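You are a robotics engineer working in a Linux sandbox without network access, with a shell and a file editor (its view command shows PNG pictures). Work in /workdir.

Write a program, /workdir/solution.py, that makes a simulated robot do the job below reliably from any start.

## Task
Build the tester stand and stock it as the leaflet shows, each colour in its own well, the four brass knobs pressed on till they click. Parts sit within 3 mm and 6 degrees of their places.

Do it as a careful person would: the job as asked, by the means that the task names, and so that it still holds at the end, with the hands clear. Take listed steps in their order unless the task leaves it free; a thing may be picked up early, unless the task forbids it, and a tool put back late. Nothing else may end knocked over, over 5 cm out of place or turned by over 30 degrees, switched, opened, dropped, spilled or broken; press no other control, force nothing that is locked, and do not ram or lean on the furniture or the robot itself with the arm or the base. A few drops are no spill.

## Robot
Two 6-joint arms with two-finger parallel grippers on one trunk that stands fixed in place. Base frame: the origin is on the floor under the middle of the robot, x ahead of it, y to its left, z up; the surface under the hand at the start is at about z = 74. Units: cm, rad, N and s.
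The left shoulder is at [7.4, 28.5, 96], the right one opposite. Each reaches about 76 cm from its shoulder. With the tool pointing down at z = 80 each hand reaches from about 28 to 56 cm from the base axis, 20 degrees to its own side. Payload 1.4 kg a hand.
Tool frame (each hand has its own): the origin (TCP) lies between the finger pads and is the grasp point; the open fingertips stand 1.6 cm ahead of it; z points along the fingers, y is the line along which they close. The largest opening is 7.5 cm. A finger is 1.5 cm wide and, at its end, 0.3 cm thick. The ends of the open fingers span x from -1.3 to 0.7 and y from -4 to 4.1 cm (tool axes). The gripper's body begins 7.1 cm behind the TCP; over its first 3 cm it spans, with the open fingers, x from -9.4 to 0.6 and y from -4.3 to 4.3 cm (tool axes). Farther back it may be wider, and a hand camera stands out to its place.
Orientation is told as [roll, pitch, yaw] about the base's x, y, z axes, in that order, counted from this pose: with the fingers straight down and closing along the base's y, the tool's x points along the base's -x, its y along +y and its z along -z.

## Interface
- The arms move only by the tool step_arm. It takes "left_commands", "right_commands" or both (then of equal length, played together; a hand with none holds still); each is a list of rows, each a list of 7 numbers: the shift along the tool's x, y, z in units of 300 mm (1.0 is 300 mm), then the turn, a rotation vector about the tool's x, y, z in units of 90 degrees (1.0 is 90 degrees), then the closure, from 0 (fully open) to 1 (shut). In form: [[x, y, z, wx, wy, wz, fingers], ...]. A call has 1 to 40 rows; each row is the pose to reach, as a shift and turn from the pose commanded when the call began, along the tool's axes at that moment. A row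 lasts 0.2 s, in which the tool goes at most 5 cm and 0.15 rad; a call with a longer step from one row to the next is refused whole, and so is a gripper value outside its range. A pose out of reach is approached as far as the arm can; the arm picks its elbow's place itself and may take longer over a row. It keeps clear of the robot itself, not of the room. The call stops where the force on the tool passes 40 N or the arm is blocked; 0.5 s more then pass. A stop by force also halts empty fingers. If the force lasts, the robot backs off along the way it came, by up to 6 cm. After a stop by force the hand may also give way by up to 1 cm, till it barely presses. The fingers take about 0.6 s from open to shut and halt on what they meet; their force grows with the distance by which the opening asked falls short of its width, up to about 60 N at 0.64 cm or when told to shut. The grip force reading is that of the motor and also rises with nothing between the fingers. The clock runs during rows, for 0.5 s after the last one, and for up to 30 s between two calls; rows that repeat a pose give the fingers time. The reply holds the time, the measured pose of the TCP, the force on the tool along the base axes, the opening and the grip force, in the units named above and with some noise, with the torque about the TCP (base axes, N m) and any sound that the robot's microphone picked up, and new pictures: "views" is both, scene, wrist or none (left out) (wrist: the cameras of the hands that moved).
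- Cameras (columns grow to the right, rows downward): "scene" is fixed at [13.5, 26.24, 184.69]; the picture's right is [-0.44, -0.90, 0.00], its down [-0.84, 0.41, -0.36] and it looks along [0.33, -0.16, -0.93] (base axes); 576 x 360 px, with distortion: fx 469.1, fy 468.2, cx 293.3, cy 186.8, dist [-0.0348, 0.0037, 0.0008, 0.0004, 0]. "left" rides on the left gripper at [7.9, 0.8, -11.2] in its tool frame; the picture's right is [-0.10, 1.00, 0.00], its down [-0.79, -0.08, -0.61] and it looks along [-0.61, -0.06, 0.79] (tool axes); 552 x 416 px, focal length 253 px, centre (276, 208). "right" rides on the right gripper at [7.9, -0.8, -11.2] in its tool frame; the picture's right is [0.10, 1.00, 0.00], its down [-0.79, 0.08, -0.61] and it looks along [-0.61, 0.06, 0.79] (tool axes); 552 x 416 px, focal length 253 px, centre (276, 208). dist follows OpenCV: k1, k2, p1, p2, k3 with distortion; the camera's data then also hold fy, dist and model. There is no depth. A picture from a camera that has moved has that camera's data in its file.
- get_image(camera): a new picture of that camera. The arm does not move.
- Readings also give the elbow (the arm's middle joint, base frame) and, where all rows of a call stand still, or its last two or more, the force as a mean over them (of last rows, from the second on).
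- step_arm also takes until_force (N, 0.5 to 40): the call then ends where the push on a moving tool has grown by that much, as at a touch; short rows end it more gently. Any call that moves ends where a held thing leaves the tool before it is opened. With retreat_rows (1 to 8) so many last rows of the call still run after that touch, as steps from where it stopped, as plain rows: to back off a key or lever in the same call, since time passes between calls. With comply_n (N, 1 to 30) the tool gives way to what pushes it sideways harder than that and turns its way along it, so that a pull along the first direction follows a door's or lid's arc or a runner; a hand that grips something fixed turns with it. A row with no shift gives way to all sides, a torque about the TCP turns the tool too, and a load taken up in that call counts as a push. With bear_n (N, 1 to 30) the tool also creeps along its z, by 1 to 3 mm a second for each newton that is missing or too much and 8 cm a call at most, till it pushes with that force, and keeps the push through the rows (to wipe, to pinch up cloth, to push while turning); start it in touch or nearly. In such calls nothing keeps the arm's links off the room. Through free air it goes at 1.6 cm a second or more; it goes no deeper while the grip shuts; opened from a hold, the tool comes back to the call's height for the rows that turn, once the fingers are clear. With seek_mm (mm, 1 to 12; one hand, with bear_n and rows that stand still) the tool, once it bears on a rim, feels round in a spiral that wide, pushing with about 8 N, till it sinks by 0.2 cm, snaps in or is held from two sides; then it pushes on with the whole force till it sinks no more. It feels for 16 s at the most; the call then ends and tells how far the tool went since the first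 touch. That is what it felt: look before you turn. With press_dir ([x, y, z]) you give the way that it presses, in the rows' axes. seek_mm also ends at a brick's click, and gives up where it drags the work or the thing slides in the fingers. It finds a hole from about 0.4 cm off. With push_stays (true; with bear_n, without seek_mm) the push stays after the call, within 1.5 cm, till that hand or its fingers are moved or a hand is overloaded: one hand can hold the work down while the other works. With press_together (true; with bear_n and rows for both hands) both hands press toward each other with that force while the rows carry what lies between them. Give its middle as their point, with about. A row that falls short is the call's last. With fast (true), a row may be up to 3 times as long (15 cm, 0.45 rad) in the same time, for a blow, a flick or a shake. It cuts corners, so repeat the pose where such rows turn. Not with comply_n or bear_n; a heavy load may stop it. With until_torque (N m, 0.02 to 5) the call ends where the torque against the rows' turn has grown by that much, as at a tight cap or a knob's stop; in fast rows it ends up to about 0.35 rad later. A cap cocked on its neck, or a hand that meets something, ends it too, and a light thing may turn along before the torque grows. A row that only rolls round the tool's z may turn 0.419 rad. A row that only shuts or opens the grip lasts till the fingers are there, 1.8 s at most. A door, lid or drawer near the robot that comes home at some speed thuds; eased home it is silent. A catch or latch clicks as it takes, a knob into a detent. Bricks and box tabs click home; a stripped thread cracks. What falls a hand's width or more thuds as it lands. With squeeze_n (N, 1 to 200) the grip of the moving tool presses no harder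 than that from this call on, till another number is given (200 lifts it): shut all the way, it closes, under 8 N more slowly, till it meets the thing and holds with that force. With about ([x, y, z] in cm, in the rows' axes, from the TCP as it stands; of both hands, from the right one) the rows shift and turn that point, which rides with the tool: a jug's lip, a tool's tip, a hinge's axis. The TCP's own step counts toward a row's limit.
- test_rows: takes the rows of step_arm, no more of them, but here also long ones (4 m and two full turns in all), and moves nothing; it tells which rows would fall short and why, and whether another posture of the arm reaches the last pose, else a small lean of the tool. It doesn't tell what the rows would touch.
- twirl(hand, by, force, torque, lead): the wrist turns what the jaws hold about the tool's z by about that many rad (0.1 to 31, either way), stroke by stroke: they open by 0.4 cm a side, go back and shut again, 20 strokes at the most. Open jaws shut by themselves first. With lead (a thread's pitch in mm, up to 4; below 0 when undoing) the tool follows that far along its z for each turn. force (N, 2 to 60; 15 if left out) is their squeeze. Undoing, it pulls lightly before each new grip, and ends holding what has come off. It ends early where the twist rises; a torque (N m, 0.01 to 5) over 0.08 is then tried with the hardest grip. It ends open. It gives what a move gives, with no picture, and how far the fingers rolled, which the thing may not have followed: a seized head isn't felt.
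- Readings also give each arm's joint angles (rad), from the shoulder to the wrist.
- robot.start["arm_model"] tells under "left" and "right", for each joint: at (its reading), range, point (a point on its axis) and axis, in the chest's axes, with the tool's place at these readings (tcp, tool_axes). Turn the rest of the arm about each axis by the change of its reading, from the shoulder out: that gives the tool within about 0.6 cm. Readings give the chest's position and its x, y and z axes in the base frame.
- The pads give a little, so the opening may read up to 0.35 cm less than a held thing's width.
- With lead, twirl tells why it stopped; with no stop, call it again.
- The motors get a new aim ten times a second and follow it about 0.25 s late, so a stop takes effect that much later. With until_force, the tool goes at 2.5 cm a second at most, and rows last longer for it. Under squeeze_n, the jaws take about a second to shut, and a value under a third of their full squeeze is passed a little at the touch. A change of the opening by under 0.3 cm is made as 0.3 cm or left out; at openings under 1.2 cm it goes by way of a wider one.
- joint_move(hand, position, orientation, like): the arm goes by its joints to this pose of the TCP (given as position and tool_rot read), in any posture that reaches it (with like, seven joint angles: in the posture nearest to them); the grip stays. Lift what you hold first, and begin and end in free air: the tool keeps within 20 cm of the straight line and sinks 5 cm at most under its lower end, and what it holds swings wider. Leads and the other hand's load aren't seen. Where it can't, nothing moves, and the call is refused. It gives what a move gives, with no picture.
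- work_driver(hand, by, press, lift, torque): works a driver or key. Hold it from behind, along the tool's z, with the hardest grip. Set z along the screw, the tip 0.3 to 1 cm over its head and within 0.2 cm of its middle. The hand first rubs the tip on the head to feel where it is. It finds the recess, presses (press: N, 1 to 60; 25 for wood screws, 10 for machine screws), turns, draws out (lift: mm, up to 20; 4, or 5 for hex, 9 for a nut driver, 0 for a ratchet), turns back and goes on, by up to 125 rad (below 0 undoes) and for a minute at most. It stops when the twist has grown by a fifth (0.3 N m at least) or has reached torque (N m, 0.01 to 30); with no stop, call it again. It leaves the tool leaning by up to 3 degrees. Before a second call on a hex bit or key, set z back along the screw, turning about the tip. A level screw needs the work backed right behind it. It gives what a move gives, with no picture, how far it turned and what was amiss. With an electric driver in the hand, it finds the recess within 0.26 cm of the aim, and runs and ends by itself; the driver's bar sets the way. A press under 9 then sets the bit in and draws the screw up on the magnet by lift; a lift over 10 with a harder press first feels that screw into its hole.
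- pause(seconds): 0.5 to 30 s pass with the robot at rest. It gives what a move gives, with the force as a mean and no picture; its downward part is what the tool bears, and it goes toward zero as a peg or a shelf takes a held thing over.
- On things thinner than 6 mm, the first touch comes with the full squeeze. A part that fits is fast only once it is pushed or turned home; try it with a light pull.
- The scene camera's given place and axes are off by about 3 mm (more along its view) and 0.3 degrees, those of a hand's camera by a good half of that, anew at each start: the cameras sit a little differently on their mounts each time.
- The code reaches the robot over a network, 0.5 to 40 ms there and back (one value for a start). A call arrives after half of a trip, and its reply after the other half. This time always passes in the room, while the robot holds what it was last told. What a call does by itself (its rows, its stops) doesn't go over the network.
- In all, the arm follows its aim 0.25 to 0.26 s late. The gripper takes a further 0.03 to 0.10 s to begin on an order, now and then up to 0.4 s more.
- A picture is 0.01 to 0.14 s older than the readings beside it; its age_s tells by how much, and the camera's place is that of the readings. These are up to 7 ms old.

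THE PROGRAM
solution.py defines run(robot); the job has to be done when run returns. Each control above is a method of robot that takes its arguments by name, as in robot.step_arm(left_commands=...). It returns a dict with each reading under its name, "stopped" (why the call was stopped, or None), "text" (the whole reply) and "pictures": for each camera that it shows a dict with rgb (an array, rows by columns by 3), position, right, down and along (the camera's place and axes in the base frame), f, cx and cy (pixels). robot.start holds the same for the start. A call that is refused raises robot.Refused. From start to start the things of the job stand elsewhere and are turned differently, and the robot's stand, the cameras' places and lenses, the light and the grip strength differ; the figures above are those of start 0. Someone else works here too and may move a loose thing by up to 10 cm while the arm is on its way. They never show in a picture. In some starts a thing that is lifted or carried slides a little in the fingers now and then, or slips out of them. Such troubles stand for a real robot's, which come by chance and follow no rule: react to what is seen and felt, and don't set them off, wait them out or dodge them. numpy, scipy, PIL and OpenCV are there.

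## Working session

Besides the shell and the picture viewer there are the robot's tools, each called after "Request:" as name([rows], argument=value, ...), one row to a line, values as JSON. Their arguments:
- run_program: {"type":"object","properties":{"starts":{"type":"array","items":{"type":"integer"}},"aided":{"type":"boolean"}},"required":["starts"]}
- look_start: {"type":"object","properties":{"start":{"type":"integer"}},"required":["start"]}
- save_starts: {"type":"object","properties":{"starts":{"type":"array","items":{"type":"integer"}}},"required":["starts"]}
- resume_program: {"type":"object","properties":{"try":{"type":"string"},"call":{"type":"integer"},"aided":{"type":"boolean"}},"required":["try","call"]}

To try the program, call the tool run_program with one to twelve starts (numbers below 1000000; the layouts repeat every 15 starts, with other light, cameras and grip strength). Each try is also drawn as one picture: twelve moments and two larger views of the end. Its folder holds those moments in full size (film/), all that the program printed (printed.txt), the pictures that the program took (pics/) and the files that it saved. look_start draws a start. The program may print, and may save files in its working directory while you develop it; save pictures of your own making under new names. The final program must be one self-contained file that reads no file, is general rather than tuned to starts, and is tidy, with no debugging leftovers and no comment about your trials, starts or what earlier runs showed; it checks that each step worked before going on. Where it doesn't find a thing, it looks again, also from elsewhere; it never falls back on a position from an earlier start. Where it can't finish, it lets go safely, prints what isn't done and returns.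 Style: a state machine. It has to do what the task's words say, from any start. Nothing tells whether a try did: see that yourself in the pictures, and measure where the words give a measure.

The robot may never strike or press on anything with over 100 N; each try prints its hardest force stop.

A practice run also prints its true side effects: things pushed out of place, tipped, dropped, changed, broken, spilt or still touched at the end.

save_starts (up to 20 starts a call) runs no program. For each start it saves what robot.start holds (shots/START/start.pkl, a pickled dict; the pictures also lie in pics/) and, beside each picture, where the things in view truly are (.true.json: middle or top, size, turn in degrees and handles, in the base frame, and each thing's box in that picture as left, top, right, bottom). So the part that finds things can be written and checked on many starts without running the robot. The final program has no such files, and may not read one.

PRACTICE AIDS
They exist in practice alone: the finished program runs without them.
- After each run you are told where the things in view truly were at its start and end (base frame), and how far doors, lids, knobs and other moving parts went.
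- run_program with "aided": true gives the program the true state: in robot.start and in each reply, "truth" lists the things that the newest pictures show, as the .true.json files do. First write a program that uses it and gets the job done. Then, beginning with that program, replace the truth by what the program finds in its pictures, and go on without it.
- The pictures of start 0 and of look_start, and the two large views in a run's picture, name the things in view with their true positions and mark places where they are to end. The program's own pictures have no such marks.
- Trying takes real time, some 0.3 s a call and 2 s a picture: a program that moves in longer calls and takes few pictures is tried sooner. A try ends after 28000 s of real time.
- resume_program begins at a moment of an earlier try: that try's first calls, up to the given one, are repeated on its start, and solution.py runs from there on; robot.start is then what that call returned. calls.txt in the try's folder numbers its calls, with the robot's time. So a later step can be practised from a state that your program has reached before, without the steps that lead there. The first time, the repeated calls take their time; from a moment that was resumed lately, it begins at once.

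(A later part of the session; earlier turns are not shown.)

```bash
cd /workdir && cat src/57_steps.py src/60_arm.py
```

```text
# ---------------------------------------------------------------- the steps, and making them possible

LIFT, EASY_ENOUGH, SHOVE_COST = 1.0, 3.0, 2.0
MAY_STAY_CM, MAY_STAY_TURN = 4.2, rad(26)


class Step:
    """Putting one thing into its seat; with a stopover, it may change hands there."""

    def __init__(self, thing, seat, stopover=None, clicks=False):
        self.thing, self.seat, self.stopover, self.clicks = thing, seat, stopover, clicks

    @property
    def sites(self):
        depth = self.thing.seat.depth if self.thing.seat else 0.0
        return [(self.thing.pose, depth + LIFT), (self.seat.pose, self.seat.depth + LIFT)]

    def error(self):
        """How far the thing is from its seat, in cm and degrees; a round thing may face any way."""
        off = inv(self.seat.pose) @ self.thing.pose
        return norm(off[:3, 3]), np.degrees(tilt_of(off) if self.thing.grip.round else norm(rotvec(off[:3, :3])))

    def seated(self):
        distance, degrees = self.error()
        return distance < 0.4 and degrees < 5


def leaflet_steps(scene, testers):
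    base, (right, left) = scene.base, scene.panels
    left_slot, right_slot = (Seat(base, shift(SLOT_X, y, BASE_TOP - PANEL_DEPTH), PANEL_DEPTH) for y in SIDE_YS)
    pins = [Seat(panel, shift(x, 0, z + SHELF_TOP), PIN - SHELF_TOP) for x, z in PINS[::-1] for panel in (left, right)]
    wells = [Seat(shelf, shift(x, y, SHELF_TOP - WELL_DEPTH), WELL_DEPTH)
             for shelf, x in ((scene.upper, UPPER_WELL_X), (scene.lower, 0)) for y in WELL_YS]
    holes = [Seat(base, shift(FRONT_ROW_X, y, BASE_TOP - PEG), PEG) for y in HOLDER_YS]
    return [Step(right, right_slot, stopover=left_slot), Step(left, left_slot),
            Step(scene.lower, ShelfSeat(base, scene.panels, PINS[0], 0)),
            Step(scene.upper, ShelfSeat(base, scene.panels, PINS[1], UPPER_HOLE_X)),
            *(Step(knob, pin, clicks=True) for knob, pin in zip(scene.knobs, pins)),
            Step(scene.board, Seat(scene.upper, shift(BOARD_SLOT_X, 0, SHELF_TOP - BOARD_DEPTH), BOARD_DEPTH)),
            *map(Step, testers, wells), *map(Step, scene.holders, holes),
            Step(scene.jar, Seat(base, shift(FRONT_ROW_X, JAR_Y, BASE_TOP - JAR_DEPTH), JAR_DEPTH))]


def grasp_for(arms, scene, step):
    return best_grasp(arms, step.thing, [(*site, scene.known(without=[step.thing])) for site in step.sites])


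def astray(thing, poses, share=1.0):
    """Whether the thing would be too far from where it was found to be left there."""
    off = inv(thing.home) @ poses
    return (norm(off[..., :2, 3], axis=-1) > share * MAY_STAY_CM) | (np.abs(yaw_of(off)) > share * MAY_STAY_TURN)


def slide(start, end, shares):
    """Poses on the table between two others."""
    shares = np.asarray(shares)[..., None]
    turn = wrap(yaw_of(end) - yaw_of(start))
    return frame(rot_z(yaw_of(start) + shares[..., 0] * turn), start[..., :3, 3] * (1 - shares) + end[..., :3, 3] * shares)


class Shove:
    """Sliding something over the table to a new pose."""

    def __init__(self, arms, scene, thing, pose):
        self.thing, self.pose = thing, pose
        sites = [(thing.pose, 0.4, scene.known(without=[thing])), (pose, 0.4, scene.known(without=scene.group(thing)))]
        self.grasp = best_grasp(arms, thing, sites)


def shove_choices(arms, scene, thing):
    """Poses to which a thing on the table might be slid, the present one first, and the cost of each."""
    if thing.grip is None or thing.grip.round:
        return thing.pose[None], np.zeros(1)
    dx, dy, turn = grid((0, 2, -2, -3.8, -6.5, -10), (0, -1.5, 1.5, -3.5, 3.5, 6.5), (0, -6, 6, -14, 14, -24, 24, -38, 38))
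    poses = flat(thing.pose[0, 3] + dx, thing.pose[1, 3] + dy, yaw_of(thing.pose) + rad(turn))
    room = np.minimum(*(scene.room_around(thing, slide(thing.pose, poses, np.full(len(poses), share))) for share in (0.5, 1)))
    costs = SHOVE_COST + np.hypot(dx, dy) / 8 + np.abs(turn) / (20 if thing is scene.base else 50)
    if thing in (scene.base, scene.rack):
        costs += (4 if thing is scene.base else 1.5) * SHOVE_COST * astray(thing, poses)
    holds, others = thing.grip.poses, scene.known(without=[thing])
    costs += np.min([awkwardness(arm, thing.pose @ holds, 0.4, thing.grip, others)
                     + awkwardness(arm, poses[:, None] @ holds, 0.4, thing.grip) for arm in arms], (0, 2))
    costs[0] = 0
    free = (room >= min(1.5, room[0])) & np.isfinite(costs)
    return poses[free], costs[free]


def helpful_shove(arms, scene, step, present_cost):
    """A shove of the part, of what it stands in or of the base that makes the step worth the while; or None."""
    def cost_with(places):
        before = [root.place for root in roots]
        for root, place in zip(roots, places):
            root.place = place
        cost = grasp_for(arms, scene, step).cost
        for root, place in zip(roots, before):
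            root.place = place
        return cost

    grip, ends = step.thing.grip, (step.thing.root, step.seat.carrier.root)
    roots = list(dict.fromkeys(ends))
    choices = [shove_choices(arms, scene, root) for root in roots]
    holds = grip.spins[::4, None] @ grip.poses
    tables = [[price[:, None] + sum(awkwardness(arm, (poses @ inv(root.pose) @ pose)[:, None, None] @ holds, lift, grip).min(1)
                                    for end, (pose, lift) in zip(ends, step.sites) if end is root)
               for root, (poses, price) in zip(roots, choices)] for arm in arms]
    for _ in range(60):
        totals = np.array([grip.costs + sum(table.min(0) for table in own) for own in tables])
        arm, hold = np.unravel_index(totals.argmin(), totals.shape)
        picks = [table[:, hold].argmin() for table in tables[arm]]
        if not totals[arm, hold] < present_cost:
            break
        if not any(picks):
            tables[arm][0][0, hold] = np.inf
            continue
        which = np.flatnonzero(picks)[0]
        shove = Shove(arms, scene, roots[which], choices[which][0][picks[which]])
        if shove.grasp.cost < 6 and cost_with([poses[pick] for (poses, _), pick in zip(choices, picks)]) < min(present_cost - SHOVE_COST, 8):
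            return shove
        for own in tables:
            own[which][picks[which]] = np.inf
    return None


def shove_back(arms, scene, thing):
    """The easiest shove that takes a thing back near to where it was found; or None."""
    shoves = [Shove(arms, scene, thing, pose) for pose in slide(thing.pose, thing.home, np.linspace(0.2, 1, 9))
              if not astray(thing, pose, 0.8) and scene.room_around(thing, pose[None])[0] > 0.3]
    return min((shove for shove in shoves if np.isfinite(shove.grasp.cost)), key=lambda shove: shove.grasp.cost, default=None)


# ---------------------------------------------------------------- moving the arms

HAND_MIDDLE = (-3.0, 0.0, -10.0)
DOWNWARD, LONGEST_LEAD = np.eye(6)[1], 11.2
HAND_CORNERS = [(8.9, 0, -12.3), (0, 2, -1), (0, -2, -1)]
TRUNK = Shape(boxes=[(-20, -70, 0, 15.5, 70, 86)], rods=[(x, y, 6.0, 80, 100) for x, y, _ in SHOULDER.values()])


class Trouble(Exception):
    """Something did not go as it should."""


class NoWay(Trouble):
    """A move was given up before it began."""


class Arm(Limb):
    """A soft arm: a joint only moves while its command leads it by enough to overcome its friction."""

    STIFFNESS = np.array([80.0, 80.0, 80.0, 10.0, 10.0, 10.0])
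    FRICTION = np.array([4.3, 1.7, 12, 8.6, 10.5, 10.6]) / 1000
    FRICTION_PER_CM = np.array([0, 0.48, 0, 0.8, 0.6, 0]) / 1000
    SMALLEST_STEP = np.array([2.5, 4, 4, 3, 3, 3]) / 1000
    RUN_UP = np.array([7, 8, 8, 14, 14, 12]) / 1000

    def __init__(self, body, side):
        super().__init__(body.belief, side)
        self.body, self.drift = body, np.zeros(6)
        self.command = self.load = self.white = None
        self.closure, self.synced = 0.0, False

    @property
    def other(self):
        return self.body.right if self.side == "left" else self.body.left

    def spheres(self, q, width, load):
        """Centres (a row for each set of joints) and radii of spheres that cover arm, hand and load."""
        own = hand_spheres(width)
        if load and self.load:
            points = apply(self.load.place, self.load.shape.edges[::4, :3])
            own = np.vstack([own, np.c_[points, np.full(len(points), 0.1)]])
        centres = np.concatenate([apply(self.pose_at(q), own[:, :3]), apply(self.stand, link_spheres(self.side, q + self.offsets))], -2)
        return centres, np.r_[own[:, 3], np.full(5, LINK_RADIUS)]

    def clearance(self, q, things, width=None, load=True, cap=3.0, other_at=None):
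        """The least gap, at each set of joints, to the table, the things and the other arm at the joints given for it."""
        centres, radii = self.spheres(q, self.width if width is None else width, load)
        gaps = np.minimum(clearance(centres, radii, [t for t in things if t is not self.load], cap), (centres[..., 2] - radii).min(1) - TABLE)
        corners = apply(forward(self.side, q), HAND_CORNERS)
        gaps = np.minimum(gaps, TRUNK.distance(corners.reshape(-1, 3)).reshape(len(q), -1).min(1) - 2.6)
        return gaps if other_at is None else np.minimum(gaps, self.gap_to_other(q, other_at))

    def gap_to_other(self, q, other_at):
        """The room, at each set of joints, beyond what the robot keeps between its arms; it keeps more round the wrists and links."""
        (mine, radii), (theirs, sizes) = self.spheres(q, self.width, True), self.other.spheres(other_at, self.other.width, True)
        a, b = ((r > 0.9) | (np.arange(len(r)) % 5 == 0) for r in (radii, sizes))
        return (norm(mine[:, a, None] - theirs[b], axis=-1) - 1.5 * (radii[a, None] + sizes[b])).min((1, 2)) - 3.0

    def rows(self, commands):
        back = inv(forward(self.side, self.command))
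        scale = np.repeat([30, np.pi / 2], 3)
        return [[*map(float, untwist(back @ forward(self.side, q)) / scale), self.closure] for q in commands]

    def play(self, commands, **options):
        """Sends joint commands, a row for each and more where a step would be too long."""
        rows = [self.command]
        for q in commands:
            q = within_reach(q)
            step = untwist(inv(forward(self.side, rows[-1])) @ forward(self.side, q))
            parts = int(max(norm(step[:3]) / 4.3, norm(step[3:]) / 0.13)) + 1
            rows += list(np.linspace(rows[-1], q, parts + 1)[1:])
        for first in range(1, len(rows), 40):
            chunk = rows[first:first + 40]
            reply = self.body.call("step_arm", **{f"{self.side}_commands": self.rows(chunk)}, **options)
            self.command = chunk[-1]
            if reply["stopped"] or "out of reach" in reply["text"]:
                self.command, self.synced = self.q, False
                raise Trouble(f"the {self.side} arm {reply['stopped'] or 'fell short'}")
            if self.load and not self.holds(self.load):
                raise Trouble(f"the {self.load.name} has slipped out")

    def sync(self):
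        """Sets the command anew, in free air, so that it is known exactly."""
        command = within_reach(self.command_for(self.q), 0.03)
        T = forward(self.side, command)
        angles = Rotation.from_matrix(T[:3, :3] @ TOOL_DOWN).as_euler("xyz")
        with suppress(NoWay):
            reply = self.body.call("joint_move", hand=self.side, position=T[:3, 3].tolist(), orientation=angles.tolist())
            self.command, self.synced = (self.q, False) if reply["stopped"] else (command, True)

    def lead_against(self, q, force, point, torque=(0, 0, 0)):
        """The lead with which the joints exert a force at a point, and a torque in N cm."""
        return np.r_[force, torque] @ self.jacobian(q, point) / 100 / self.STIFFNESS

    def command_for(self, q, heading=0):
        """The command that brings the joints to q when they come with the signs of heading; for zero, that keeps them there."""
        pose = self.pose_at(q)
        levers = np.abs(self.jacobian(q, apply(pose, HAND_MIDDLE))[2])
        command = q + self.drift + np.sign(heading) * (self.FRICTION + self.FRICTION_PER_CM * levers)
        if self.load:
            command += self.lead_against(q, self.load.grip.weight * UP, apply(pose @ self.load.place, self.load.shape.middle))
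        return command

    def lever(self, point):
        """How far a point on the tool sinks for a radian of the shoulder."""
        return -self.jacobian(self.q, point)[2, 1]

    def follow(self, path, rest=2):
        """Takes the joints through a path; those with next to nothing to do stay where they are."""
        path = np.vstack([self.q, path])
        idle = np.abs(path - self.q).max(0) < self.SMALLEST_STEP
        path[:, idle] = self.q[idle]
        commands = [self.command_for(q, q - before) for before, q in zip(path, path[1:])]
        self.via = [q for q in path[1:-1] if norm(q - path[-1]) > 0.05]
        self.play(commands + commands[-1:] * rest)

    def approach(self, goal):
        """Backs off the joints that have to move and brings them in from their usual side; learns from what they miss."""
        moving = (goal != self.q).astype(float)
        run_up, goal = self.RUN_UP * moving, goal + (self.lag + self.PLAY) * moving
        self.via = [np.where(moving, goal - 2 * run_up, self.q)]
        self.play([self.command_for(goal - run_up, -moving)] * 2
                  + [self.command_for(goal - share * run_up, moving) for share in (1, 0.5, 0, 0, 0)])
        self.drift += 0.25 * moving * np.clip(goal - self.q, -self.RUN_UP, self.RUN_UP)
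        self.drift = np.clip(self.drift, -self.RUN_UP, self.RUN_UP)

    def straight(self, pose, pace=0.6, rest=2):
        """Moves the tool along a straight line, by pace cm a row."""
        start = self.pose
        step = untwist(inv(start) @ pose)
        count = int(max(norm(step[:3]), 25 * norm(step[3:])) / pace) + 1
        path = self.joints_for(np.array([start @ twist(step * share) for share in np.arange(1, count + 1) / count]))
        if joint_room(path).min() < -0.1:
            raise NoWay(f"the {self.side} arm can't reach")
        self.follow(path, rest)

    def withdraw(self, distance):
        """Backs the hand away, as nearly along its way out as the arm reaches."""
        inward = (SHOULDER[self.side] - self.pose[:3, 3]) * (1, 1, 0)
        poses = frame(p=np.outer((0, 0.2, 0.4, 0.7), distance * inward / norm(inward))) @ backed(self.pose, distance)
        self.straight(poses[np.minimum(joint_room(self.joints_for(poses)), 0).argmax()], pace=0.9)

    def travel(self, goal, things):
        if not self.synced:
            self.sync()
        stops = route(self, goal, things)
        path = []
        for start, end in zip(stops, stops[1:]):
            count = int(sweep(self, start, end) / 2.6 + 2.5)
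            shares = np.arange(1, count + 1) / count
            path += list(start + np.outer(shares - 0.6 * np.sin(2 * np.pi * shares) / (2 * np.pi), end - start))
        self.follow(path, rest=3)

    def nearest(self, rider, goal, leeway, free):
        """The joints that bring a frame riding on the tool nearest to the goal when only the free ones move, and the miss in leeways."""
        q = self.q.copy()
        for _ in range(3):
            T = self.pose_at(q) @ rider
            miss = untwist(inv(T) @ goal) / leeway
            J = block_diag(T[:3, :3].T, T[:3, :3].T) @ self.jacobian(q, T[:3, 3]) / leeway[:, None]
            q[free] += np.linalg.pinv(J[:, free]) @ miss
        return q, norm(miss)

    def miss(self, rider, goal, leeway, hover):
        """How far the rider is off the goal; from a hover, how far it would be once the shoulder alone had lowered it."""
        height = (self.pose @ rider - goal)[2, 3]
        if hover and not 0.35 * hover < height < 1.8 * hover:
            return np.inf
        return self.nearest(rider, goal, leeway, [1] if hover else [])[1]

    def aim(self, rider, goal, leeway, hover=0.0):
        """Works at the miss until it is small, with no more joints than need be, since each comes to rest a little at random."""
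        for attempt in range(10):
            if self.miss(rider, goal, leeway, hover) < 1 + 0.06 * attempt:
                break
            for free in ([0, 4, 5], [3], [0, 3, 4, 5], [1, 2, 3], [0, 1, 2, 3, 4, 5]):
                q, miss = self.nearest(rider, goal, leeway, sorted({*free, 1}) if hover else free)
                if miss < 0.7:
                    break
            if hover:
                q[1] -= hover / self.lever(goal[:3, 3])
                if 1 not in free and abs(q[1] - self.q[1]) * self.lever(goal[:3, 3]) < 0.4 * hover:
                    q[1] = self.q[1]
            self.approach(q)

    def bear(self, goal, force, point, rows=2):
        """Heads for the goal, and presses down with a force at a point on the tool once there."""
        heading = np.where(np.abs(goal - self.q) < self.SMALLEST_STEP, 0, goal - self.q)
        command = self.command_for(goal, heading) + self.lead_against(goal, -force * UP, point)
        self.play([(self.command + command) / 2] + [command] * (rows - 1))

    def push(self, goal, force, point):
        """Presses down hard. Where that takes too long a lead, the push leans toward the line from the wrist, where the arm is stiffer."""
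        stiff = point - apply(self.stand, linkage(self.side, goal + self.offsets)[1][3])
        for share in np.linspace(0, 1, 11):
            lead = self.lead_against(goal, -force * (UP + share * stiff * (1, 1, 0) / stiff[2]), point)
            command = self.command_for(goal, lead) + lead
            if norm((self.pose_at(command) - self.pose)[:3, 3]) < LONGEST_LEAD:
                break
        self.play([command] * 2)

    def wiggle(self, goal, force, point, sideways, arm_length):
        """Eases off, then presses down lightly while a sideways force goes round and a twist goes to and fro."""
        command = self.command_for(goal, DOWNWARD) + self.lead_against(goal, -force * UP, point)
        leads = [self.lead_against(goal, sideways * np.array([np.cos(a), np.sin(a), 0]), point, sideways * arm_length * np.sin(0.75 * a) * UP)
                 for a in np.arange(16) * np.pi / 4]
        self.play([self.command_for(goal, -DOWNWARD)] * 2 + [command + lead for lead in leads] + [command] * 2)

    def sink(self, landing, depth):
        """Lowers the load to the landing and on into its seat, wiggling it where it stalls. Returns how deep it went."""
        def gone():
            return ((top - self.pose) @ self.load.place)[2, 3]

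        top, stalls = self.pose_at(landing), 0
        point = (top @ self.load.place)[:3, 3]
        self.follow([(self.q + landing) / 2, landing + DOWNWARD * 0.2 / self.lever(point)], rest=0)
        while gone() < depth + 0.3 and stalls < (4 if gone() < depth - min(0.3, 0.4 * depth) else 1):
            before, goal = gone(), self.joints_for(shift(z=-gone() - (0.05 if stalls else 0.45)) @ top)
            if stalls:
                self.wiggle(goal, 1.5, point, 1.0 + 0.8 * stalls, 3 + 0.6 * self.load.shape.high[:2].max())
            else:
                self.bear(goal, 2.0, point)
            stalls = 0 if gone() - before > (0.15 if stalls else 0.06) else stalls + 1
        return gone()

    def drag(self, poses):
        """Takes the tool through poses against friction, adding to each joint's lead what it falls short."""
        extra, most = np.zeros(6), np.array([7, 7, 5, 3, 3, 1.5]) / self.STIFFNESS
        for goal in self.joints_for(poses):
            command = self.command_for(goal, goal - self.q) + extra
            self.play([(self.command + command) / 2, command, command])
            extra = np.clip(extra + 0.6 * (goal - self.q), -most, most)

    def rest(self, rows=1, **options):
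        """Takes the strain off the joints."""
        self.play([self.command_for(self.q)] * rows, **options)

    def set_opening(self, width):
        """The opening that the fingers are to take with the next rows."""
        self.closure = max(0.0, 1 - width / 7.5)

    def holds(self, thing):
        return self.closure == 1 and abs(self.width - thing.grip.size) < 0.28

    def shut(self, squeeze):
        self.closure = 1.0
        self.rest(6, squeeze_n=squeeze)


class Body:
    """Both arms and the line to the robot."""

    def __init__(self, robot, belief):
        self.robot, self.belief, self.clicked = robot, belief, False
        self.left, self.right = self.arms = Arm(self, "left"), Arm(self, "right")
        self.read(robot.start)
        for arm in self.arms:
            arm.command = arm.q

    def read(self, reply):
        for arm in self.arms:
            arm.read(reply)
        self.clicked |= any(sound in str(reply.get("heard")) for sound in ("snap", "click"))
        return reply

    def call(self, control, **arguments):
        try:
            return self.read(getattr(self.robot, control)(**arguments))
        except self.robot.Refused as refusal:
            raise NoWay(f"{control} was refused: {refusal}") from None

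    def picture(self, data, arm):
        picture = Picture(data, arm, arm.white)
        picture.block_fingers(arm.other, 5)
        centres, radii = arm.other.spheres(arm.other.q, arm.other.width, False)
        picture.block_spheres(centres[radii > 0.9], radii[radii > 0.9] + 0.6)
        arm.white = picture.white
        return picture

    def pictures(self, *arms):
        reply = self.call("step_arm", views="wrist", **{f"{arm.side}_commands": arm.rows([arm.command]) for arm in arms})
        return [self.picture(reply["pictures"][arm.side], arm) for arm in arms]
```

```bash
cd /workdir && cat dev/hooks.py dev/build.py dev/B.py dev/L.sh dev/R.py dev/ov.py dev/crop.py dev/sub.py
```

```text
# ======================= development hooks (never in the final program)
import pickle, io, os, sys, time, base64, zlib, traceback
np.set_printoptions(precision=2, suppress=True, linewidth=200)
DEV = dict(calls=0, t=0.0, job=None, fits=[], truth=None, n=0, rec=[])
LOGF = None
def log(*a):
    global LOGF
    if LOGF is None: LOGF = open('log.txt', 'w')
    print(*a, file=LOGF, flush=True)
def mr(q): return np.round(np.asarray(q) * 1000).astype(int)
def tw(x): return np.r_[x[:3] * 10, np.degrees(x[3:])].round(1)
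_call = Body.call
def call(self, control, **kw):
    DEV['calls'] += 1
    q0 = {a.side: a.q for a in self.arms}
    r = _call(self, control, **kw)
    DEV['t'] = r['time_s']
    if r.get('pictures'): DEV['truth'] = r.get('truth'); DEV['raw'] = r['pictures']
    who = sys._getframe(1).f_code.co_name
    if who == 'play':
        f = sys._getframe(2)
        who = f.f_code.co_name
        if who in ('follow', 'bear', 'rest'): who = f.f_back.f_code.co_name + '.' + who
    extra = [l for l in r['text'].split('\n') if 'heard' in l or 'click' in l or 'thud' in l or 'reach' in l or 'short' in l]
    for a in self.arms:
        rows = kw.get(a.side + '_commands')
        if (rows is not None and who != 'pictures' or kw.get('hand') == a.side) and (not DEV.get('quiet') or r['stopped'] or extra):
            log(f"  c{DEV['calls']} {r['time_s']:.1f} {a.side[0]} {who} n{len(rows or [])} dq{mr(a.q - q0[a.side])} p{a.pose[:3, 3]} w{a.width} F{r[a.side + '_contact_force']}", r['stopped'] or '', *extra)
    DEV['rec'].append(dict(n=DEV['calls'], who=who, kw=kw, r={k: v for k, v in r.items() if k not in ('pictures',)}, q={a.side: a.q for a in self.arms}, cmd={a.side: a.command for a in self.arms}))
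    return r
Body.call = call
_approach = Arm.approach
def approach(self, goal):
    free = ''.join(str(j) for j in range(6) if goal[j] != self.q[j]); DEV['quiet'] = True
    try: _approach(self, goal)
    finally: DEV['quiet'] = False
    log(f"  c{DEV['calls']} app {free} left{mr(goal - self.q)} {((self.pose_at(goal) - self.pose)[:3, 3] * 10).round(1)} drift{mr(self.drift)}")
Arm.approach = approach
_miss = Arm.miss
def miss(self, rider, goal, leeway, hover):
    m = _miss(self, rider, goal, leeway, hover)
    if sys._getframe(1).f_code.co_name != 'aim':
        q = self.nearest(rider, goal, leeway, [1] if hover else [])[0]
        log(f"     miss {m:.1f} {tw(untwist(inv(self.pose_at(q) @ rider) @ goal))} h{(self.pose @ rider - goal)[2, 3]:.2f}")
    return m
Arm.miss = miss
_sink = Arm.sink
def sink(self, *a):
    d = _sink(self, *a); log(f"     sunk {d:.2f} of {a[1]}"); return d
Arm.sink = sink
_run = Fit.run
def frun(self):
    _run(self); DEV['fits'].append(self); self.ok = False; self.who = sys._getframe(1).f_code.co_name; return self
Fit.run = frun
_accept = Fit.accept
def accept(self, *a):
    self.ok = True; _accept(self, *a)
Fit.accept = accept
def flush_fits(needed=()):
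    pics = {}
    for f in DEV['fits']: pics.setdefault(id(f.picture), []).append(f)
    for fs in pics.values():
        pic = fs[0].picture; side = pic.camera.carrier.side; k = 2
        msg = ('; '.join(f"{'' if f.ok else '!'}{'?' * (f.who == 'find')}{f.thing.name[:7]} {f.share:.2f}/{f.count}/{f.surprise:.1f}" + (f" {tw(f.x)}" if f.thing in needed else '') for f in fs if (f.thing in needed or f.who == 'find' and f.ok or f.who != 'find' and (not f.ok or f.surprise > 3))))
        if msg: log(f"   pic c{pic.number} {side[0]}:", msg)
        if SAVE_PICS:
            im = cv2.resize(cv2.cvtColor(np.clip(pic.colour * pic.white, 0, 255).astype(np.uint8), cv2.COLOR_RGB2BGR), None, fx=k, fy=k, interpolation=cv2.INTER_CUBIC)
            for f in {f.thing: f for f in fs if f.ok or f.who != 'find'}.values():
                if not len(f.edges): continue
                P, px, n = pic.project(f.relative, f.edges); s = pic.shows(px) & (P[:, 2] > 1)
                if not s.any(): continue
                o, c = pic.nearest_edges(px[s], n[s], 1.5)
                for q, oo, cc in zip(px[s], o, c):
                    cv2.circle(im, tuple(((q + .5) * k - .5).round().astype(int).tolist()), 1, ((0, 255, 0) if f.ok else (255, 255, 0)) if abs(oo) < .8 and cc > .1 else (0, 0, 255), -1)
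            cv2.imwrite(f"o{pic.number:04d}{side[0]}{'' if not os.path.exists(f'o{pic.number:04d}{side[0]}.jpg') else 'b'}.jpg", im, [cv2.IMWRITE_JPEG_QUALITY, 88])
    DEV['fits'] = []
_pictures = Body.pictures
def pictures(self, *arms):
    flush_fits()
    P = _pictures(self, *arms)
    for p in P: p.number = DEV['calls']
    if SAVE_PICS: pickle.dump((dumps(DEV['job']), {k: {a: b for a, b in v.items() if a != 'rgb'} for k, v in DEV['raw'].items()}, DEV['truth']), open(f"b{DEV['calls']:04d}.pkl", 'wb'))
    return P
Body.pictures = pictures
def true_offset(thing, base):
    T = DEV['truth'] or []
    def tp(t):
        m = [u for u in T if u['name'].endswith(t.name)]
        return min(m, key=lambda u: norm(t.pose[:2, 3] - u['centre'][:2])) if m else None
    a, b = tp(thing), tp(base)
    if a and b:
        B = flat(*b['centre'][:2], rad(b['yaw'] + 90)); B = B if abs(yaw_of(B)) < 1.6 else B @ frame(rot_z(np.pi))
        mid = apply(inv(base.pose) @ thing.pose, (thing.shape.low + thing.shape.high) / 2)
        return f"true {apply(inv(B), np.array(a['centre']))} z{a['foot_top_z']} yaw{a['yaw'] - b['yaw']:.0f} est {mid} yaw{np.degrees(yaw_of(inv(base.pose) @ thing.pose)):.1f}"
_look = Job.look
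def look(self, arms, *needed):
    try: return _look(self, arms, *needed)
    finally:
        flush_fits(needed)
        if needed and DEV['truth']:
            s = true_offset(needed[0], self.scene.base)
            if s: log('     ', s)
Job.look = look
_error = Step.error
def error(self):
    e = _error(self); log(f"     error {self.thing.name} {tw(untwist(inv(self.seat.pose) @ self.thing.pose))} {np.round(e, 2)}"); return e
Step.error = error
def constants():
    return {k: v for k, v in globals().items() if isinstance(v, (Shape, Grip))}
def dumps(job):
    names = {id(v): k for k, v in constants().items()}
    names.update({id(t.shape): 'tester:' + c for c, t in job.scene.testers.items()}); names[id(job.body.robot)] = 'robot'
    class P(pickle.Pickler):
        def persistent_id(s, o):
            if isinstance(o, type) and globals().get(o.__name__) is o and o.__module__ == Job.__module__: return 'class:' + o.__name__
            return 'state:' + o.name if isinstance(o, State) else names.get(id(o))
    f = io.BytesIO(); P(f, 2).dump(job); return zlib.compress(f.getvalue())
def loads(data, robot):
    class U(pickle.Unpickler):
        def persistent_load(s, k):
            kind, _, name = k.partition(':')
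            return robot if k == 'robot' else tester_bottle(name) if kind == 'tester' else globals()[name] if kind == 'class' else State[name] if kind == 'state' else globals()[k]
    return U(io.BytesIO(zlib.decompress(data))).load()
class Stop(BaseException): pass
def wrap_state(name):
    inner = getattr(Job, name)
    def state(self):
        what = self.steps[0].thing.name if self.steps else ''
        left = len(self.steps) if self.steps is not None else 99
        log(f"== c{DEV['calls']} t{DEV['t']:.0f} {name.upper()} {what} ({left})" + (f" TROUBLE {self.trouble}" if name == 'recover' else ''))
        open(f"s{DEV['calls']:04d}_{name}.pkl", 'wb').write(dumps(self))
        if name == 'plan' and left <= STOP_AT: raise Stop
        t0 = time.process_time()
        try: nxt = inner(self)
        finally: flush_fits()
        if name == 'plan' and nxt in (State.PICK, State.SHOVE):
            g = self.grasp if nxt is State.PICK else self.shoving.grasp
            log(f"     {g.arm.side} cost {g.cost:.1f} pinch {apply(g.holds[0], PINCH)} pitch {np.degrees(np.arccos(-g.holds[0][2, 2])):.0f} cpu {time.process_time() - t0:.1f}",
                '' if nxt is State.PICK else f"shove {g.thing.name} {tw(untwist(inv(g.thing.pose) @ self.shoving.pose))}")
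        if name == 'shove': log(f"     shove left {tw(untwist(inv(self.shoving.thing.pose) @ self.shoving.pose))}")
        if name == 'read_leaflet': log('    ', [s.thing.name for s in self.steps if 'tester' in s.thing.name])
        return nxt
    setattr(Job, name, state)
for _s in State:
    if _s is not State.DONE: wrap_state(_s.name.lower())
def run(robot):
    if SNAPSHOT:
        job = loads(base64.b64decode(SNAPSHOT), robot); job.body.read(robot.start); DEV['calls'] = FIRST_CALL; DEV['t'] = robot.start['time_s']
    else: job = Job(robot)
    DEV['job'] = job
    try:
        PREPARE(job)
        job.run()
    except Stop: print('stopped for development')
    except Exception: log(traceback.format_exc()); print(traceback.format_exc()[-600:])
    log(f"== end c{DEV['calls']} t{DEV['t']:.0f}")
    pickle.dump(DEV['rec'], open('rec.pkl', 'wb'))
def PREPARE(job): pass
SNAPSHOT, FIRST_CALL, STOP_AT, SAVE_PICS = None, 0, -1, True
# build.py [final] [stop=N] [from=RUN:CALL] [extra=file] [nopics]
import sys,glob,base64,os
os.chdir('/workdir'); A=dict((a.split('=')+[1])[:2] for a in sys.argv[1:])
s=''.join(open(f).read() for f in sorted(glob.glob('src/*.py')))
if 'final' not in A:
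    s+=open('dev/hooks.py').read()
    if 'stop' in A: s+=f"STOP_AT = {A['stop']}\n"
    if 'nopics' in A: s+="SAVE_PICS = False\n"
    if 'from' in A:
        run,c=A['from'].split(':'); f=max(glob.glob(f'runs/{run}/s{int(c):04d}_*.pkl'),key=lambda f:('_plan' in f,os.path.getmtime(f))); print(f)
        s+=f"SNAPSHOT, FIRST_CALL = {base64.b64encode(open(f,'rb').read())!r}, {c}\n"
    if 'extra' in A: s+=open(A['extra']).read()
open('solution.py','w').write(s); compile(s,'solution.py','exec'); print(len(s.split('\n')),'lines')
# B.py RUN... : one line per step: time, plan, sinks, troubles
import sys,re,glob,os
for run in [os.path.basename(d) for a in sys.argv[1:] for d in sorted(glob.glob(f'/workdir/runs/{a}'+('*' if 'start' not in a else '')))]:
    out=[];cur='';aligns=0
    for l in open(f'/workdir/runs/{run}/log.txt'):
        m=re.match(r'== c(\d+) t(\d+) (\w+) (.*?) ?\((\d+)\)(.*)',l)
        if m:
            c,t,st,what,left,tr=m.groups(); state=st
            if st=='PLAN': out.append(cur); cur=f"c{c} {what[:7]}"
            if st in('RECOVER','GIVE_UP'): cur+=f" !c{c}{'' if st=='RECOVER' else ' GIVEUP'} "+re.sub(r'the |TROUBLE |stopped in row \d+ \(\w+ hand\): |; .*| \(the readings.*','',tr.strip())[:60]
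        elif ' cost ' in l: w=l.split(); cur+=f" {w[0][0]}{w[2]}/{re.search(r'pitch (\d+)',l)[1]}"+(' shove '+re.sub(r'\s+',' ',l.split('shove')[1].strip()) if 'shove' in l else '')
        elif ' miss ' in l and state=='ALIGN': cur+='.'
        elif 'wiggle' in l: cur+='~'
        elif 'heard' in l and 'snap' not in l: cur+=' <'+l.split('heard:')[1].strip()[:20]+'>'
        elif 'Error' in l: cur+=' '+l.strip()
        elif l.startswith('== end'): cur+=' '+l.strip()
    out.append(cur); print(run,' | '.join(o for o in out if o))
#!/bin/bash
# L.sh RUN [from-call] : brief log (states, misses, sinks, errors, sounds, stops, failed fits)
awk -v c=${2:-0} '/^== c/{n=substr($2,2)+0} n>=c' /workdir/runs/$1/log.txt | grep -E "^==|cost|sunk|error|heard|stopped|shove left|Error|File|true .*zzz" | grep -vE "^== c[0-9]+ t[0-9]+ (PICK|CARRY|RELEASE|INSERT|PRESS)" | sed 's/ dq\[[^]]*\]//' | cut -c1-170
# offline replay: job,pics,truth = at(run,call)
exec(open('/workdir/dev/S.py').read())
import os,json
exec(open('/workdir/dev/hooks.py').read())
LOGF=sys.stdout; os.makedirs('/workdir/tmp/o',exist_ok=True)
def png_for(d,side,meta):
    for f in sorted(glob.glob(f'{d}/pics/*_{side}.json')):
        j=json.load(open(f))
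        if j.get('age_s')==meta.get('age_s') and np.allclose(j['position'],meta['position']): return f[:-4]+'png'
def at(run,call):
    d=f'/workdir/runs/{run}'; data,raw,truth=pickle.load(open(f'{d}/b{call:04d}.pkl','rb')); job=loads(data,None); pics={}
    for side,meta in raw.items():
        arm=getattr(job.body,side); rgb=cv2.cvtColor(cv2.imread(png_for(d,side,meta)),cv2.COLOR_BGR2RGB)
        pics[side]=job.body.picture(dict(meta,rgb=rgb),arm); pics[side].number=call
    DEV['truth']=truth; DEV['job']=job
    return job,pics,truth
def show(needed=(),scale=.7,cols=2,crop=None):
    os.chdir('/workdir/tmp/o')
    for f in glob.glob('*.jpg'): os.remove(f)
    flush_fits(needed); mont(sorted(glob.glob('*.jpg')),'/workdir/tmp/m.png',scale,cols,crop=crop); os.chdir('/workdir')
# ov.py RUN scale cols call[side] ... : montage of overlays, turned upright
import sys,glob
sys.path.insert(0,'/workdir/dev')
from mont import mont
run=sys.argv[1]; F=[]
for a in sys.argv[4:]:
    n=a.rstrip('lrb'); F+=sorted(glob.glob(f'/workdir/runs/{run}/o{int(n):04d}{a[len(n):]}*.jpg'))
mont(F,'/workdir/tmp/m.png',float(sys.argv[2]),int(sys.argv[3]))
# crop.py RUN cx cy half scale cols calls : crops (overlay pixels, unrotated 1104x832) of overlays
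import sys,glob
sys.path.insert(0,'/workdir/dev')
from mont import mont
run=sys.argv[1]; cx,cy,h=map(int,sys.argv[2:5]); F=[]
for a in sys.argv[7:]:
    n=a.rstrip('lrb'); F+=sorted(glob.glob(f'/workdir/runs/{run}/o{int(n):04d}{a[len(n):]}*.jpg'))
mont(F,'/workdir/tmp/m.png',float(sys.argv[5]),int(sys.argv[6]),crop=(cx-h,cy-h,cx+h,cy+h))
import glob
def sub(f,a,b):
    f=glob.glob(f'/workdir/src/{f}*')[0] if len(f)==2 else f
    s=open(f).read(); assert s.count(a)==1,(f,a,s.count(a)); open(f,'w').write(s.replace(a,b))
def between(f,a,z,b):
    f=glob.glob(f'/workdir/src/{f}*')[0] if len(f)==2 else f
    s=open(f).read(); assert s.count(a)==1,(f,a,s.count(a)); i=s.index(a); k=s.index(z,i+1); open(f,'w').write(s[:i]+b+s[k:])
```

```bash
cd /workdir && awk '/^== c/{n=substr($2,2)+0} n>=640 && n<=690' runs/028_start0/log.txt | cut -c1-210
```

```text
== c641 t1253 PLAN blotter holder (2)
     right cost 0.1 pinch [0.  0.  2.6] pitch 25 cpu 0.1 
== c641 t1253 PICK blotter holder (2)
  c642 1260.0 r travel.follow n27 dq[-871  449 -746  379 -394 -849] p[ 56.61 -36.16  84.15] w2.61 F[-10.1, 1.2, -0.5] 
   pic c643 r: blotter 0.86/81/1.0 [-0.  -0.6  0.   0.  -0.  -0. ]
      true [ 14.91 -36.85   4.8 ] z[74.6, 83.0] yaw4 est [ 14.97 -36.96   4.8 ] yaw4.0
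  c644 1263.3 r straight.follow n9 dq[   4  135   -1 -131  -17   -8] p[ 57.76 -35.86  78.03] w2.61 F[-8.2, 1.0, 1.2] 
  c645 app 012345 left[-3 -1 -1 -5 -9 -4] [ 1.8 -0.3  1.2] drift[ 0 -5 -2  3  3 -2]
   pic c646 r: blotter 0.87/78/0.2 [-0.1 -0.  -0.1  0.   0.  -0. ]
      true [ 14.91 -36.85   4.8 ] z[74.6, 83.0] yaw4 est [ 14.97 -36.96   4.8 ] yaw4.0
     miss 1.0 [-1.9  0.  -0.7 -0.2 -0.4 -0.2] h-0.14
  c647 1268.0 r shut.rest n6 dq[-1  0 -3  1 -3  0] p[ 58.04 -35.76  77.74] w1.13 F[-1.3, 0.7, 0.1] 
  c648 1270.1 r straight.follow n8 dq[ -1 -36 -38  83   1   0] p[ 57.86 -35.73  80.15] w1.13 F[0.9, -0.3, -2.4] 
   pic c649 r: !blotter 0.82/17/1.0 [ 0.4  0.   0.6 -0.1 -0.1  0. ]; blotter 0.94/17/1.1 [-3.6 -1.6  2.8 -2.3  5.7 -0. ]
      true [ 14.71 -36.86   7.2 ] z[77.0, 85.4] yaw4 est [ 14.79 -36.96   7.44] yaw3.7
== c649 t1271 CARRY blotter holder (2)
  c650 1276.7 r travel.follow n24 dq[ 779 -616  944 -459  362  758] p[37.51 -7.51 83.18] w1.13 F[-5.9, -2.4, 0.5] 
  c651 1278.7 l travel.follow n6 dq[-137   57  -41  -51  -78 -121] p[32.19  8.26 87.62] w7.49 F[-4.4, 3.6, -0.7] 
   pic c652 l: base 0.79/1212/0.4 [-0.4  0.4  0.1  0.   0.1  0.1]
   pic c652 r: base 0.81/1149/0.5 [-0.1  0.2 -0.7 -0.1  0.1 -0. ]; blotter 0.95/20/0.8 [ 0.2 -0.1 -0.6 -0.6  0.9  0. ]; !blotter 1.00/17/0.5 [-1.5 -0.9  0.6 -0.2 -0.3  0. ]
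      true [ -7.6  -10.36  10.4 ] z[80.1, 88.6] yaw1 est [ -7.57 -10.4   10.52] yaw0.7
  c653 1281.6 r straight.follow n6 dq[  -5   96   25 -138    5    3] p[38.36 -7.22 80.04] w1.13 F[-1.6, -0.2, 2.2] 
== c653 t1282 ALIGN blotter holder (2)
  c654 app 01345 left[-2  1  0 -6  5  4] [ 1.9 -0.6  0.3] drift[ 1 -4 -2  2  4 -1]
  c655 app 0345 left[ 2  2 -1  7  1  2] [-1.4 -0.4 -0.9] drift[ 1 -4 -2  3  4  0]
  c656 app 0345 left[ 2  0  0 -2 -1  2] [-0.2  1.1  0.2] drift[ 2 -4 -2  3  4  0]
  c657 app 045 left[ 2  1 -1  1  6  2] [-0.  -0.  -0.1] drift[ 2 -4 -2  3  6  1]
   pic c658 l: base 0.78/1169/0.4 [ 0.   0.3 -0.   0.   0.1  0.1]
   pic c658 r: base 0.81/943/0.7 [-0.3 -0.6 -0.5 -0.   0.   0. ]; blotter 0.84/19/0.7 [-0.2  0.1 -0.  -0.   0.5 -0. ]; !blotter 0.84/19/0.6 [-1.2 -0.1  0.3 -0.1  1.1  0. ]
      true [-6.53 -9.78  7.2 ] z[76.9, 85.4] yaw0 est [-6.4 -9.8  7.3] yaw-0.3
     miss 1.2 [ 0.6 -0.3 -0.  -0.2 -0.9  0.3] h0.70
== c658 t1290 INSERT blotter holder (2)
  c659 1291.7 r sink.follow n2 dq[ 0 16 -2  3  1  1] p[38.59 -7.14 79.46] w1.13 F[-2.1, -1.6, 3.6] 
  c660 1292.6 r sink.bear n2 dq[ 0  0  1 -1  0  0] p[38.59 -7.15 79.44] w1.13 F[-1.0, -0.7, 6.1] 
  c661 1297.2 r wiggle n20 dq[-1  2 -1 -7  0 -1] p[38.71 -7.07 79.43] w1.13 F[-2.0, -1.7, 2.1] 
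  c662 1301.7 r wiggle n20 dq[ 1  2 -1 -1 10 -4] p[38.82 -7.18 79.4 ] w1.13 F[-1.0, -0.2, 2.2] 
  c663 1306.3 r wiggle n20 dq[-2  0  0 -1  4 -3] p[38.87 -7.24 79.41] w1.13 F[-2.7, -2.7, 2.6] 
     sunk -0.12 of 1.2
  c664 1307.0 r insert.rest n1 dq[-1 -2  3 -4  1 -1] p[38.91 -7.24 79.4 ] w1.13 F[-0.6, -1.1, -0.5] 
   pic c665 l: base 0.78/1160/0.6 [-0.6  0.2 -0.3  0.   0.1  0. ]
   pic c665 r: base 0.79/919/2.4 [-1.8  1.6 -0.2 -0.1  0.1  0.2]; blotter 0.84/19/0.7 [-0.3  0.1 -0.  -0.   0.5 -0. ]; !blotter 0.79/19/0.4 [-0.6  0.1 -0.  -0.2  1.   0. ]
      true [ -6.21 -10.16   6.6 ] z[76.3, 84.9] yaw0 est [ -6.1  -10.17   6.74] yaw-0.6
     error blotter holder [ 4.8 -2.  13.4 -0.3  0.2 -0.6] [1.44 0.74]
== c665 t1308 RECOVER blotter holder (2) TROUBLE the blotter holder didn't go in
  c666 1308.9 r recover.rest n1 dq[-1  0  0  0  0 -1] p[39.04 -7.39 79.45] w1.13 F[0.7, 0.6, -0.3] 
  c667 1310.5 r straight.follow n5 dq[  0 -43  -7  52  -1   0] p[38.85 -7.52 80.81] w1.13 F[0.8, -0.4, -3.7] 
   pic c668 r: blotter 0.89/18/0.3 [-0.2 -0.1  0.1  0.1  0.  -0. ]; !blotter 0.89/18/0.8 [-2.7 -1.4  1.2 -0.9  2.3  0. ]
      true [ -6.39 -10.37   8.  ] z[77.7, 86.2] yaw0 est [ -6.31 -10.36   8.13] yaw-0.6
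== c668 t1311 CARRY blotter holder (2)
  c669 1314.3 r travel.follow n10 dq[ 23 -99  27  61   7  13] p[37.61 -7.56 83.34] w1.13 F[-3.9, -4.5, -0.2] 
   pic c670 l: base 0.78/1208/0.2 [-0.   0.1 -0.   0.   0.   0.1]
   pic c670 r: base 0.80/1207/1.3 [ 0.8 -0.8  0.3  0.  -0.  -0.1]; blotter 0.84/19/0.5 [ 0.2  0.  -0.2 -0.1 -0.1  0. ]; !blotter 0.89/19/0.2 [ 0.6  0.2 -0.4 -0.1 -0.4  0. ]
      true [ -7.7  -10.36  10.5 ] z[80.2, 88.7] yaw1 est [ -7.58 -10.39  10.64] yaw-0.3
  c671 1317.5 r straight.follow n6 dq[  -9  114   -3 -105   -5   -9] p[38.32 -7.09 80.  ] w1.13 F[-4.9, -2.5, 1.4] 
== c671 t1318 ALIGN blotter holder (2)
  c672 app 0345 left[-2  1 -1 -3  4  0] [ 1.6 -0.8  0.2] drift[ 3 -4 -2  3  7  1]
   pic c673 l: base 0.77/1163/1.1 [-0.2 -0.5  0.3  0.  -0.  -0.1]
   pic c673 r: base 0.80/1035/0.4 [ 0.3  0.   0.3  0.  -0.1 -0. ]; !blotter 0.74/19/0.6 [-0.2  0.   0.1 -0.   0.2 -0. ]; blotter 0.84/19/0.5 [-0.5  0.2 -0.  -0.2  1.2  0. ]
      true [-6.43 -9.77  7.3 ] z[77.0, 85.6] yaw1 est [-6.31 -9.77  7.47] yaw0.1
     miss 1.4 [ 0.7  0.1 -0.   0.2 -1.5 -0.1] h0.87
  c674 app 012345 left[ 2  5  0 -1 -1  4] [-1.   0.7 -1.8] drift[ 3 -3 -2  2  7  2]
  c675 app 045 left[ 2  0  1 -1  4  0] [-0.2 -0.2 -0.3] drift[ 4 -3 -2  2  8  3]
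   pic c676 l: base 0.77/1162/0.4 [-0.1 -0.1  0.2  0.   0.  -0. ]
   pic c676 r: base 0.80/1046/0.5 [-0.5 -0.2 -0.2 -0.   0.1  0. ]; blotter 0.79/19/0.1 [ 0.3  0.1 -0.3 -0.2  0.3  0. ]; !blotter 0.84/19/0.9 [-3.6 -1.6  1.  -2.3  5.5  0. ]
      true [-6.43 -9.77  7.4 ] z[77.1, 85.6] yaw1 est [-6.26 -9.75  7.49] yaw-0.2
     miss 0.8 [-0.4 -0.3  0.  -0.2 -0.6  0.2] h0.89
== c676 t1325 INSERT blotter holder (2)
  c677 1326.7 r sink.follow n2 dq[-1 23 -1  1  2  0] p[38.63 -7.21 79.38] w1.13 F[-3.1, -1.6, 4.8] 
  c678 1327.6 r sink.bear n2 dq[ 2  0  1 -1  0 -2] p[38.62 -7.21 79.36] w1.13 F[-1.4, -0.5, 8.0] 
  c679 1332.2 r wiggle n20 dq[ 2  4 -2 -7  4  1] p[38.74 -7.1  79.34] w1.13 F[-2.1, -1.7, 2.8] 
  c680 1336.7 r wiggle n20 dq[ -1   1   2 -12   4   0] p[38.95 -7.06 79.37] w1.13 F[-0.9, -1.3, 4.5] 
  c681 1341.3 r wiggle n20 dq[-6 -1 -2  9  8 -6] p[38.95 -7.27 79.36] w1.13 F[0.7, 0.0, 2.2] 
     sunk -0.04 of 1.2
  c682 1342.0 r insert.rest n1 dq[-1  0  1 -5  2  0] p[39.05 -7.29 79.39] w1.13 F[-1.0, -0.9, 0.5] 
   pic c683 l: base 0.77/1156/1.2 [ 0.2  0.9 -0.1  0.   0.   0.1]
   pic c683 r: base 0.79/936/2.4 [-1.5  2.  -0.   0.  -0.1  0.2]; blotter 0.74/19/0.1 [ 0.2  0.  -0.2 -0.2  0.3  0. ]; !blotter 0.74/19/0.1 [ 0.2  0.1 -0.3 -0.3  0.6  0. ]
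      true [ -6.1  -10.25   6.6 ] z[76.3, 84.8] yaw0 est [ -5.94 -10.16   6.69] yaw-0.8
     error blotter holder [ 6.9 -1.9 12.9 -0.4 -0.4 -0.8] [1.47 1.02]
== c683 t1343 RECOVER blotter holder (2) TROUBLE the blotter holder didn't go in
  c684 1344.0 r recover.rest n1 dq[0 0 0 0 0 0] p[39.12 -7.41 79.44] w1.13 F[-0.8, -0.9, 0.3] 
  c685 1345.6 r straight.follow n5 dq[  0 -41 -10  54   0   0] p[38.97 -7.5  80.72] w1.13 F[-0.1, -0.9, -4.8] 
   pic c686 r: !blotter 0.68/19/0.3 [-0.  -0.1  0.1  0.1 -0.1 -0. ]; blotter 0.89/18/0.7 [-0.2 -0.5  0.5  0.5 -1.2 -0. ]
      true [ -6.19 -10.36   7.9 ] z[77.6, 86.2] yaw0 est [ -6.15 -10.35   8.07] yaw-0.9
== c686 t1346 CARRY blotter holder (2)
  c687 1349.6 r travel.follow n10 dq[ 20 -97  13 108  -7  17] p[37.37 -7.8  83.11] w1.13 F[-4.5, -3.6, -0.6] 
   pic c688 l: base 0.76/1205/0.4 [-0.1 -0.2 -0.1  0.   0.  -0. ]
   pic c688 r: base 0.78/1155/2.6 [ 1.8 -1.9 -0.1 -0.1 -0.  -0.2]; blotter 1.00/18/0.7 [-0.7 -0.5  0.8  0.5 -2.1 -0. ]; !blotter 1.00/19/0.5 [ 0.  -0.3  0.7  1.  -3.5 -0. ]
      true [ -7.98 -10.58  10.2 ] z[80.0, 88.5] yaw1 est [ -8.07 -10.69  10.49] yaw-0.4
  c689 1352.8 r straight.follow n6 dq[-19 140 -63 -43 -27 -13] p[38.46 -6.99 79.87] w1.13 F[-5.3, -3.7, 1.4] 
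== c689 t1353 ALIGN blotter holder (2)
  c690 app 0345 left[-8  1  2 -3 -1 -1] [ 1.6 -2.8 -0.6] drift[ 3 -3 -2  2  9  3]
  c691 app 045 left[-2  0  0  0  2 -2] [ 0.6 -1.1  0. ] drift[ 3 -3 -2  2  9  2]
  c692 app 045 left[-2  1 -1  1 -8  0] [ 0.   0.4 -0.1] drift[ 2 -3 -2  2  7  2]
   pic c693 l: base 0.78/1150/0.2 [-0.1  0.1 -0.1 -0.  -0.  -0. ]
   pic c693 r: base 0.82/956/0.6 [-0.7 -0.2 -0.2 -0.   0.1  0.1]; blotter 0.82/17/0.3 [-0.3 -0.1  0.3 -0.  -0.1 -0. ]; !blotter 0.67/18/0.7 [-3.1 -0.9  1.  -1.4  4.2  0. ]
      true [-6.14 -9.65  7.3 ] z[77.0, 85.5] yaw1 est [-6.34 -9.77  7.52] yaw0.1
     miss 1.0 [-0.2  0.6 -0.   0.7  0.2 -0.1] h0.92
```

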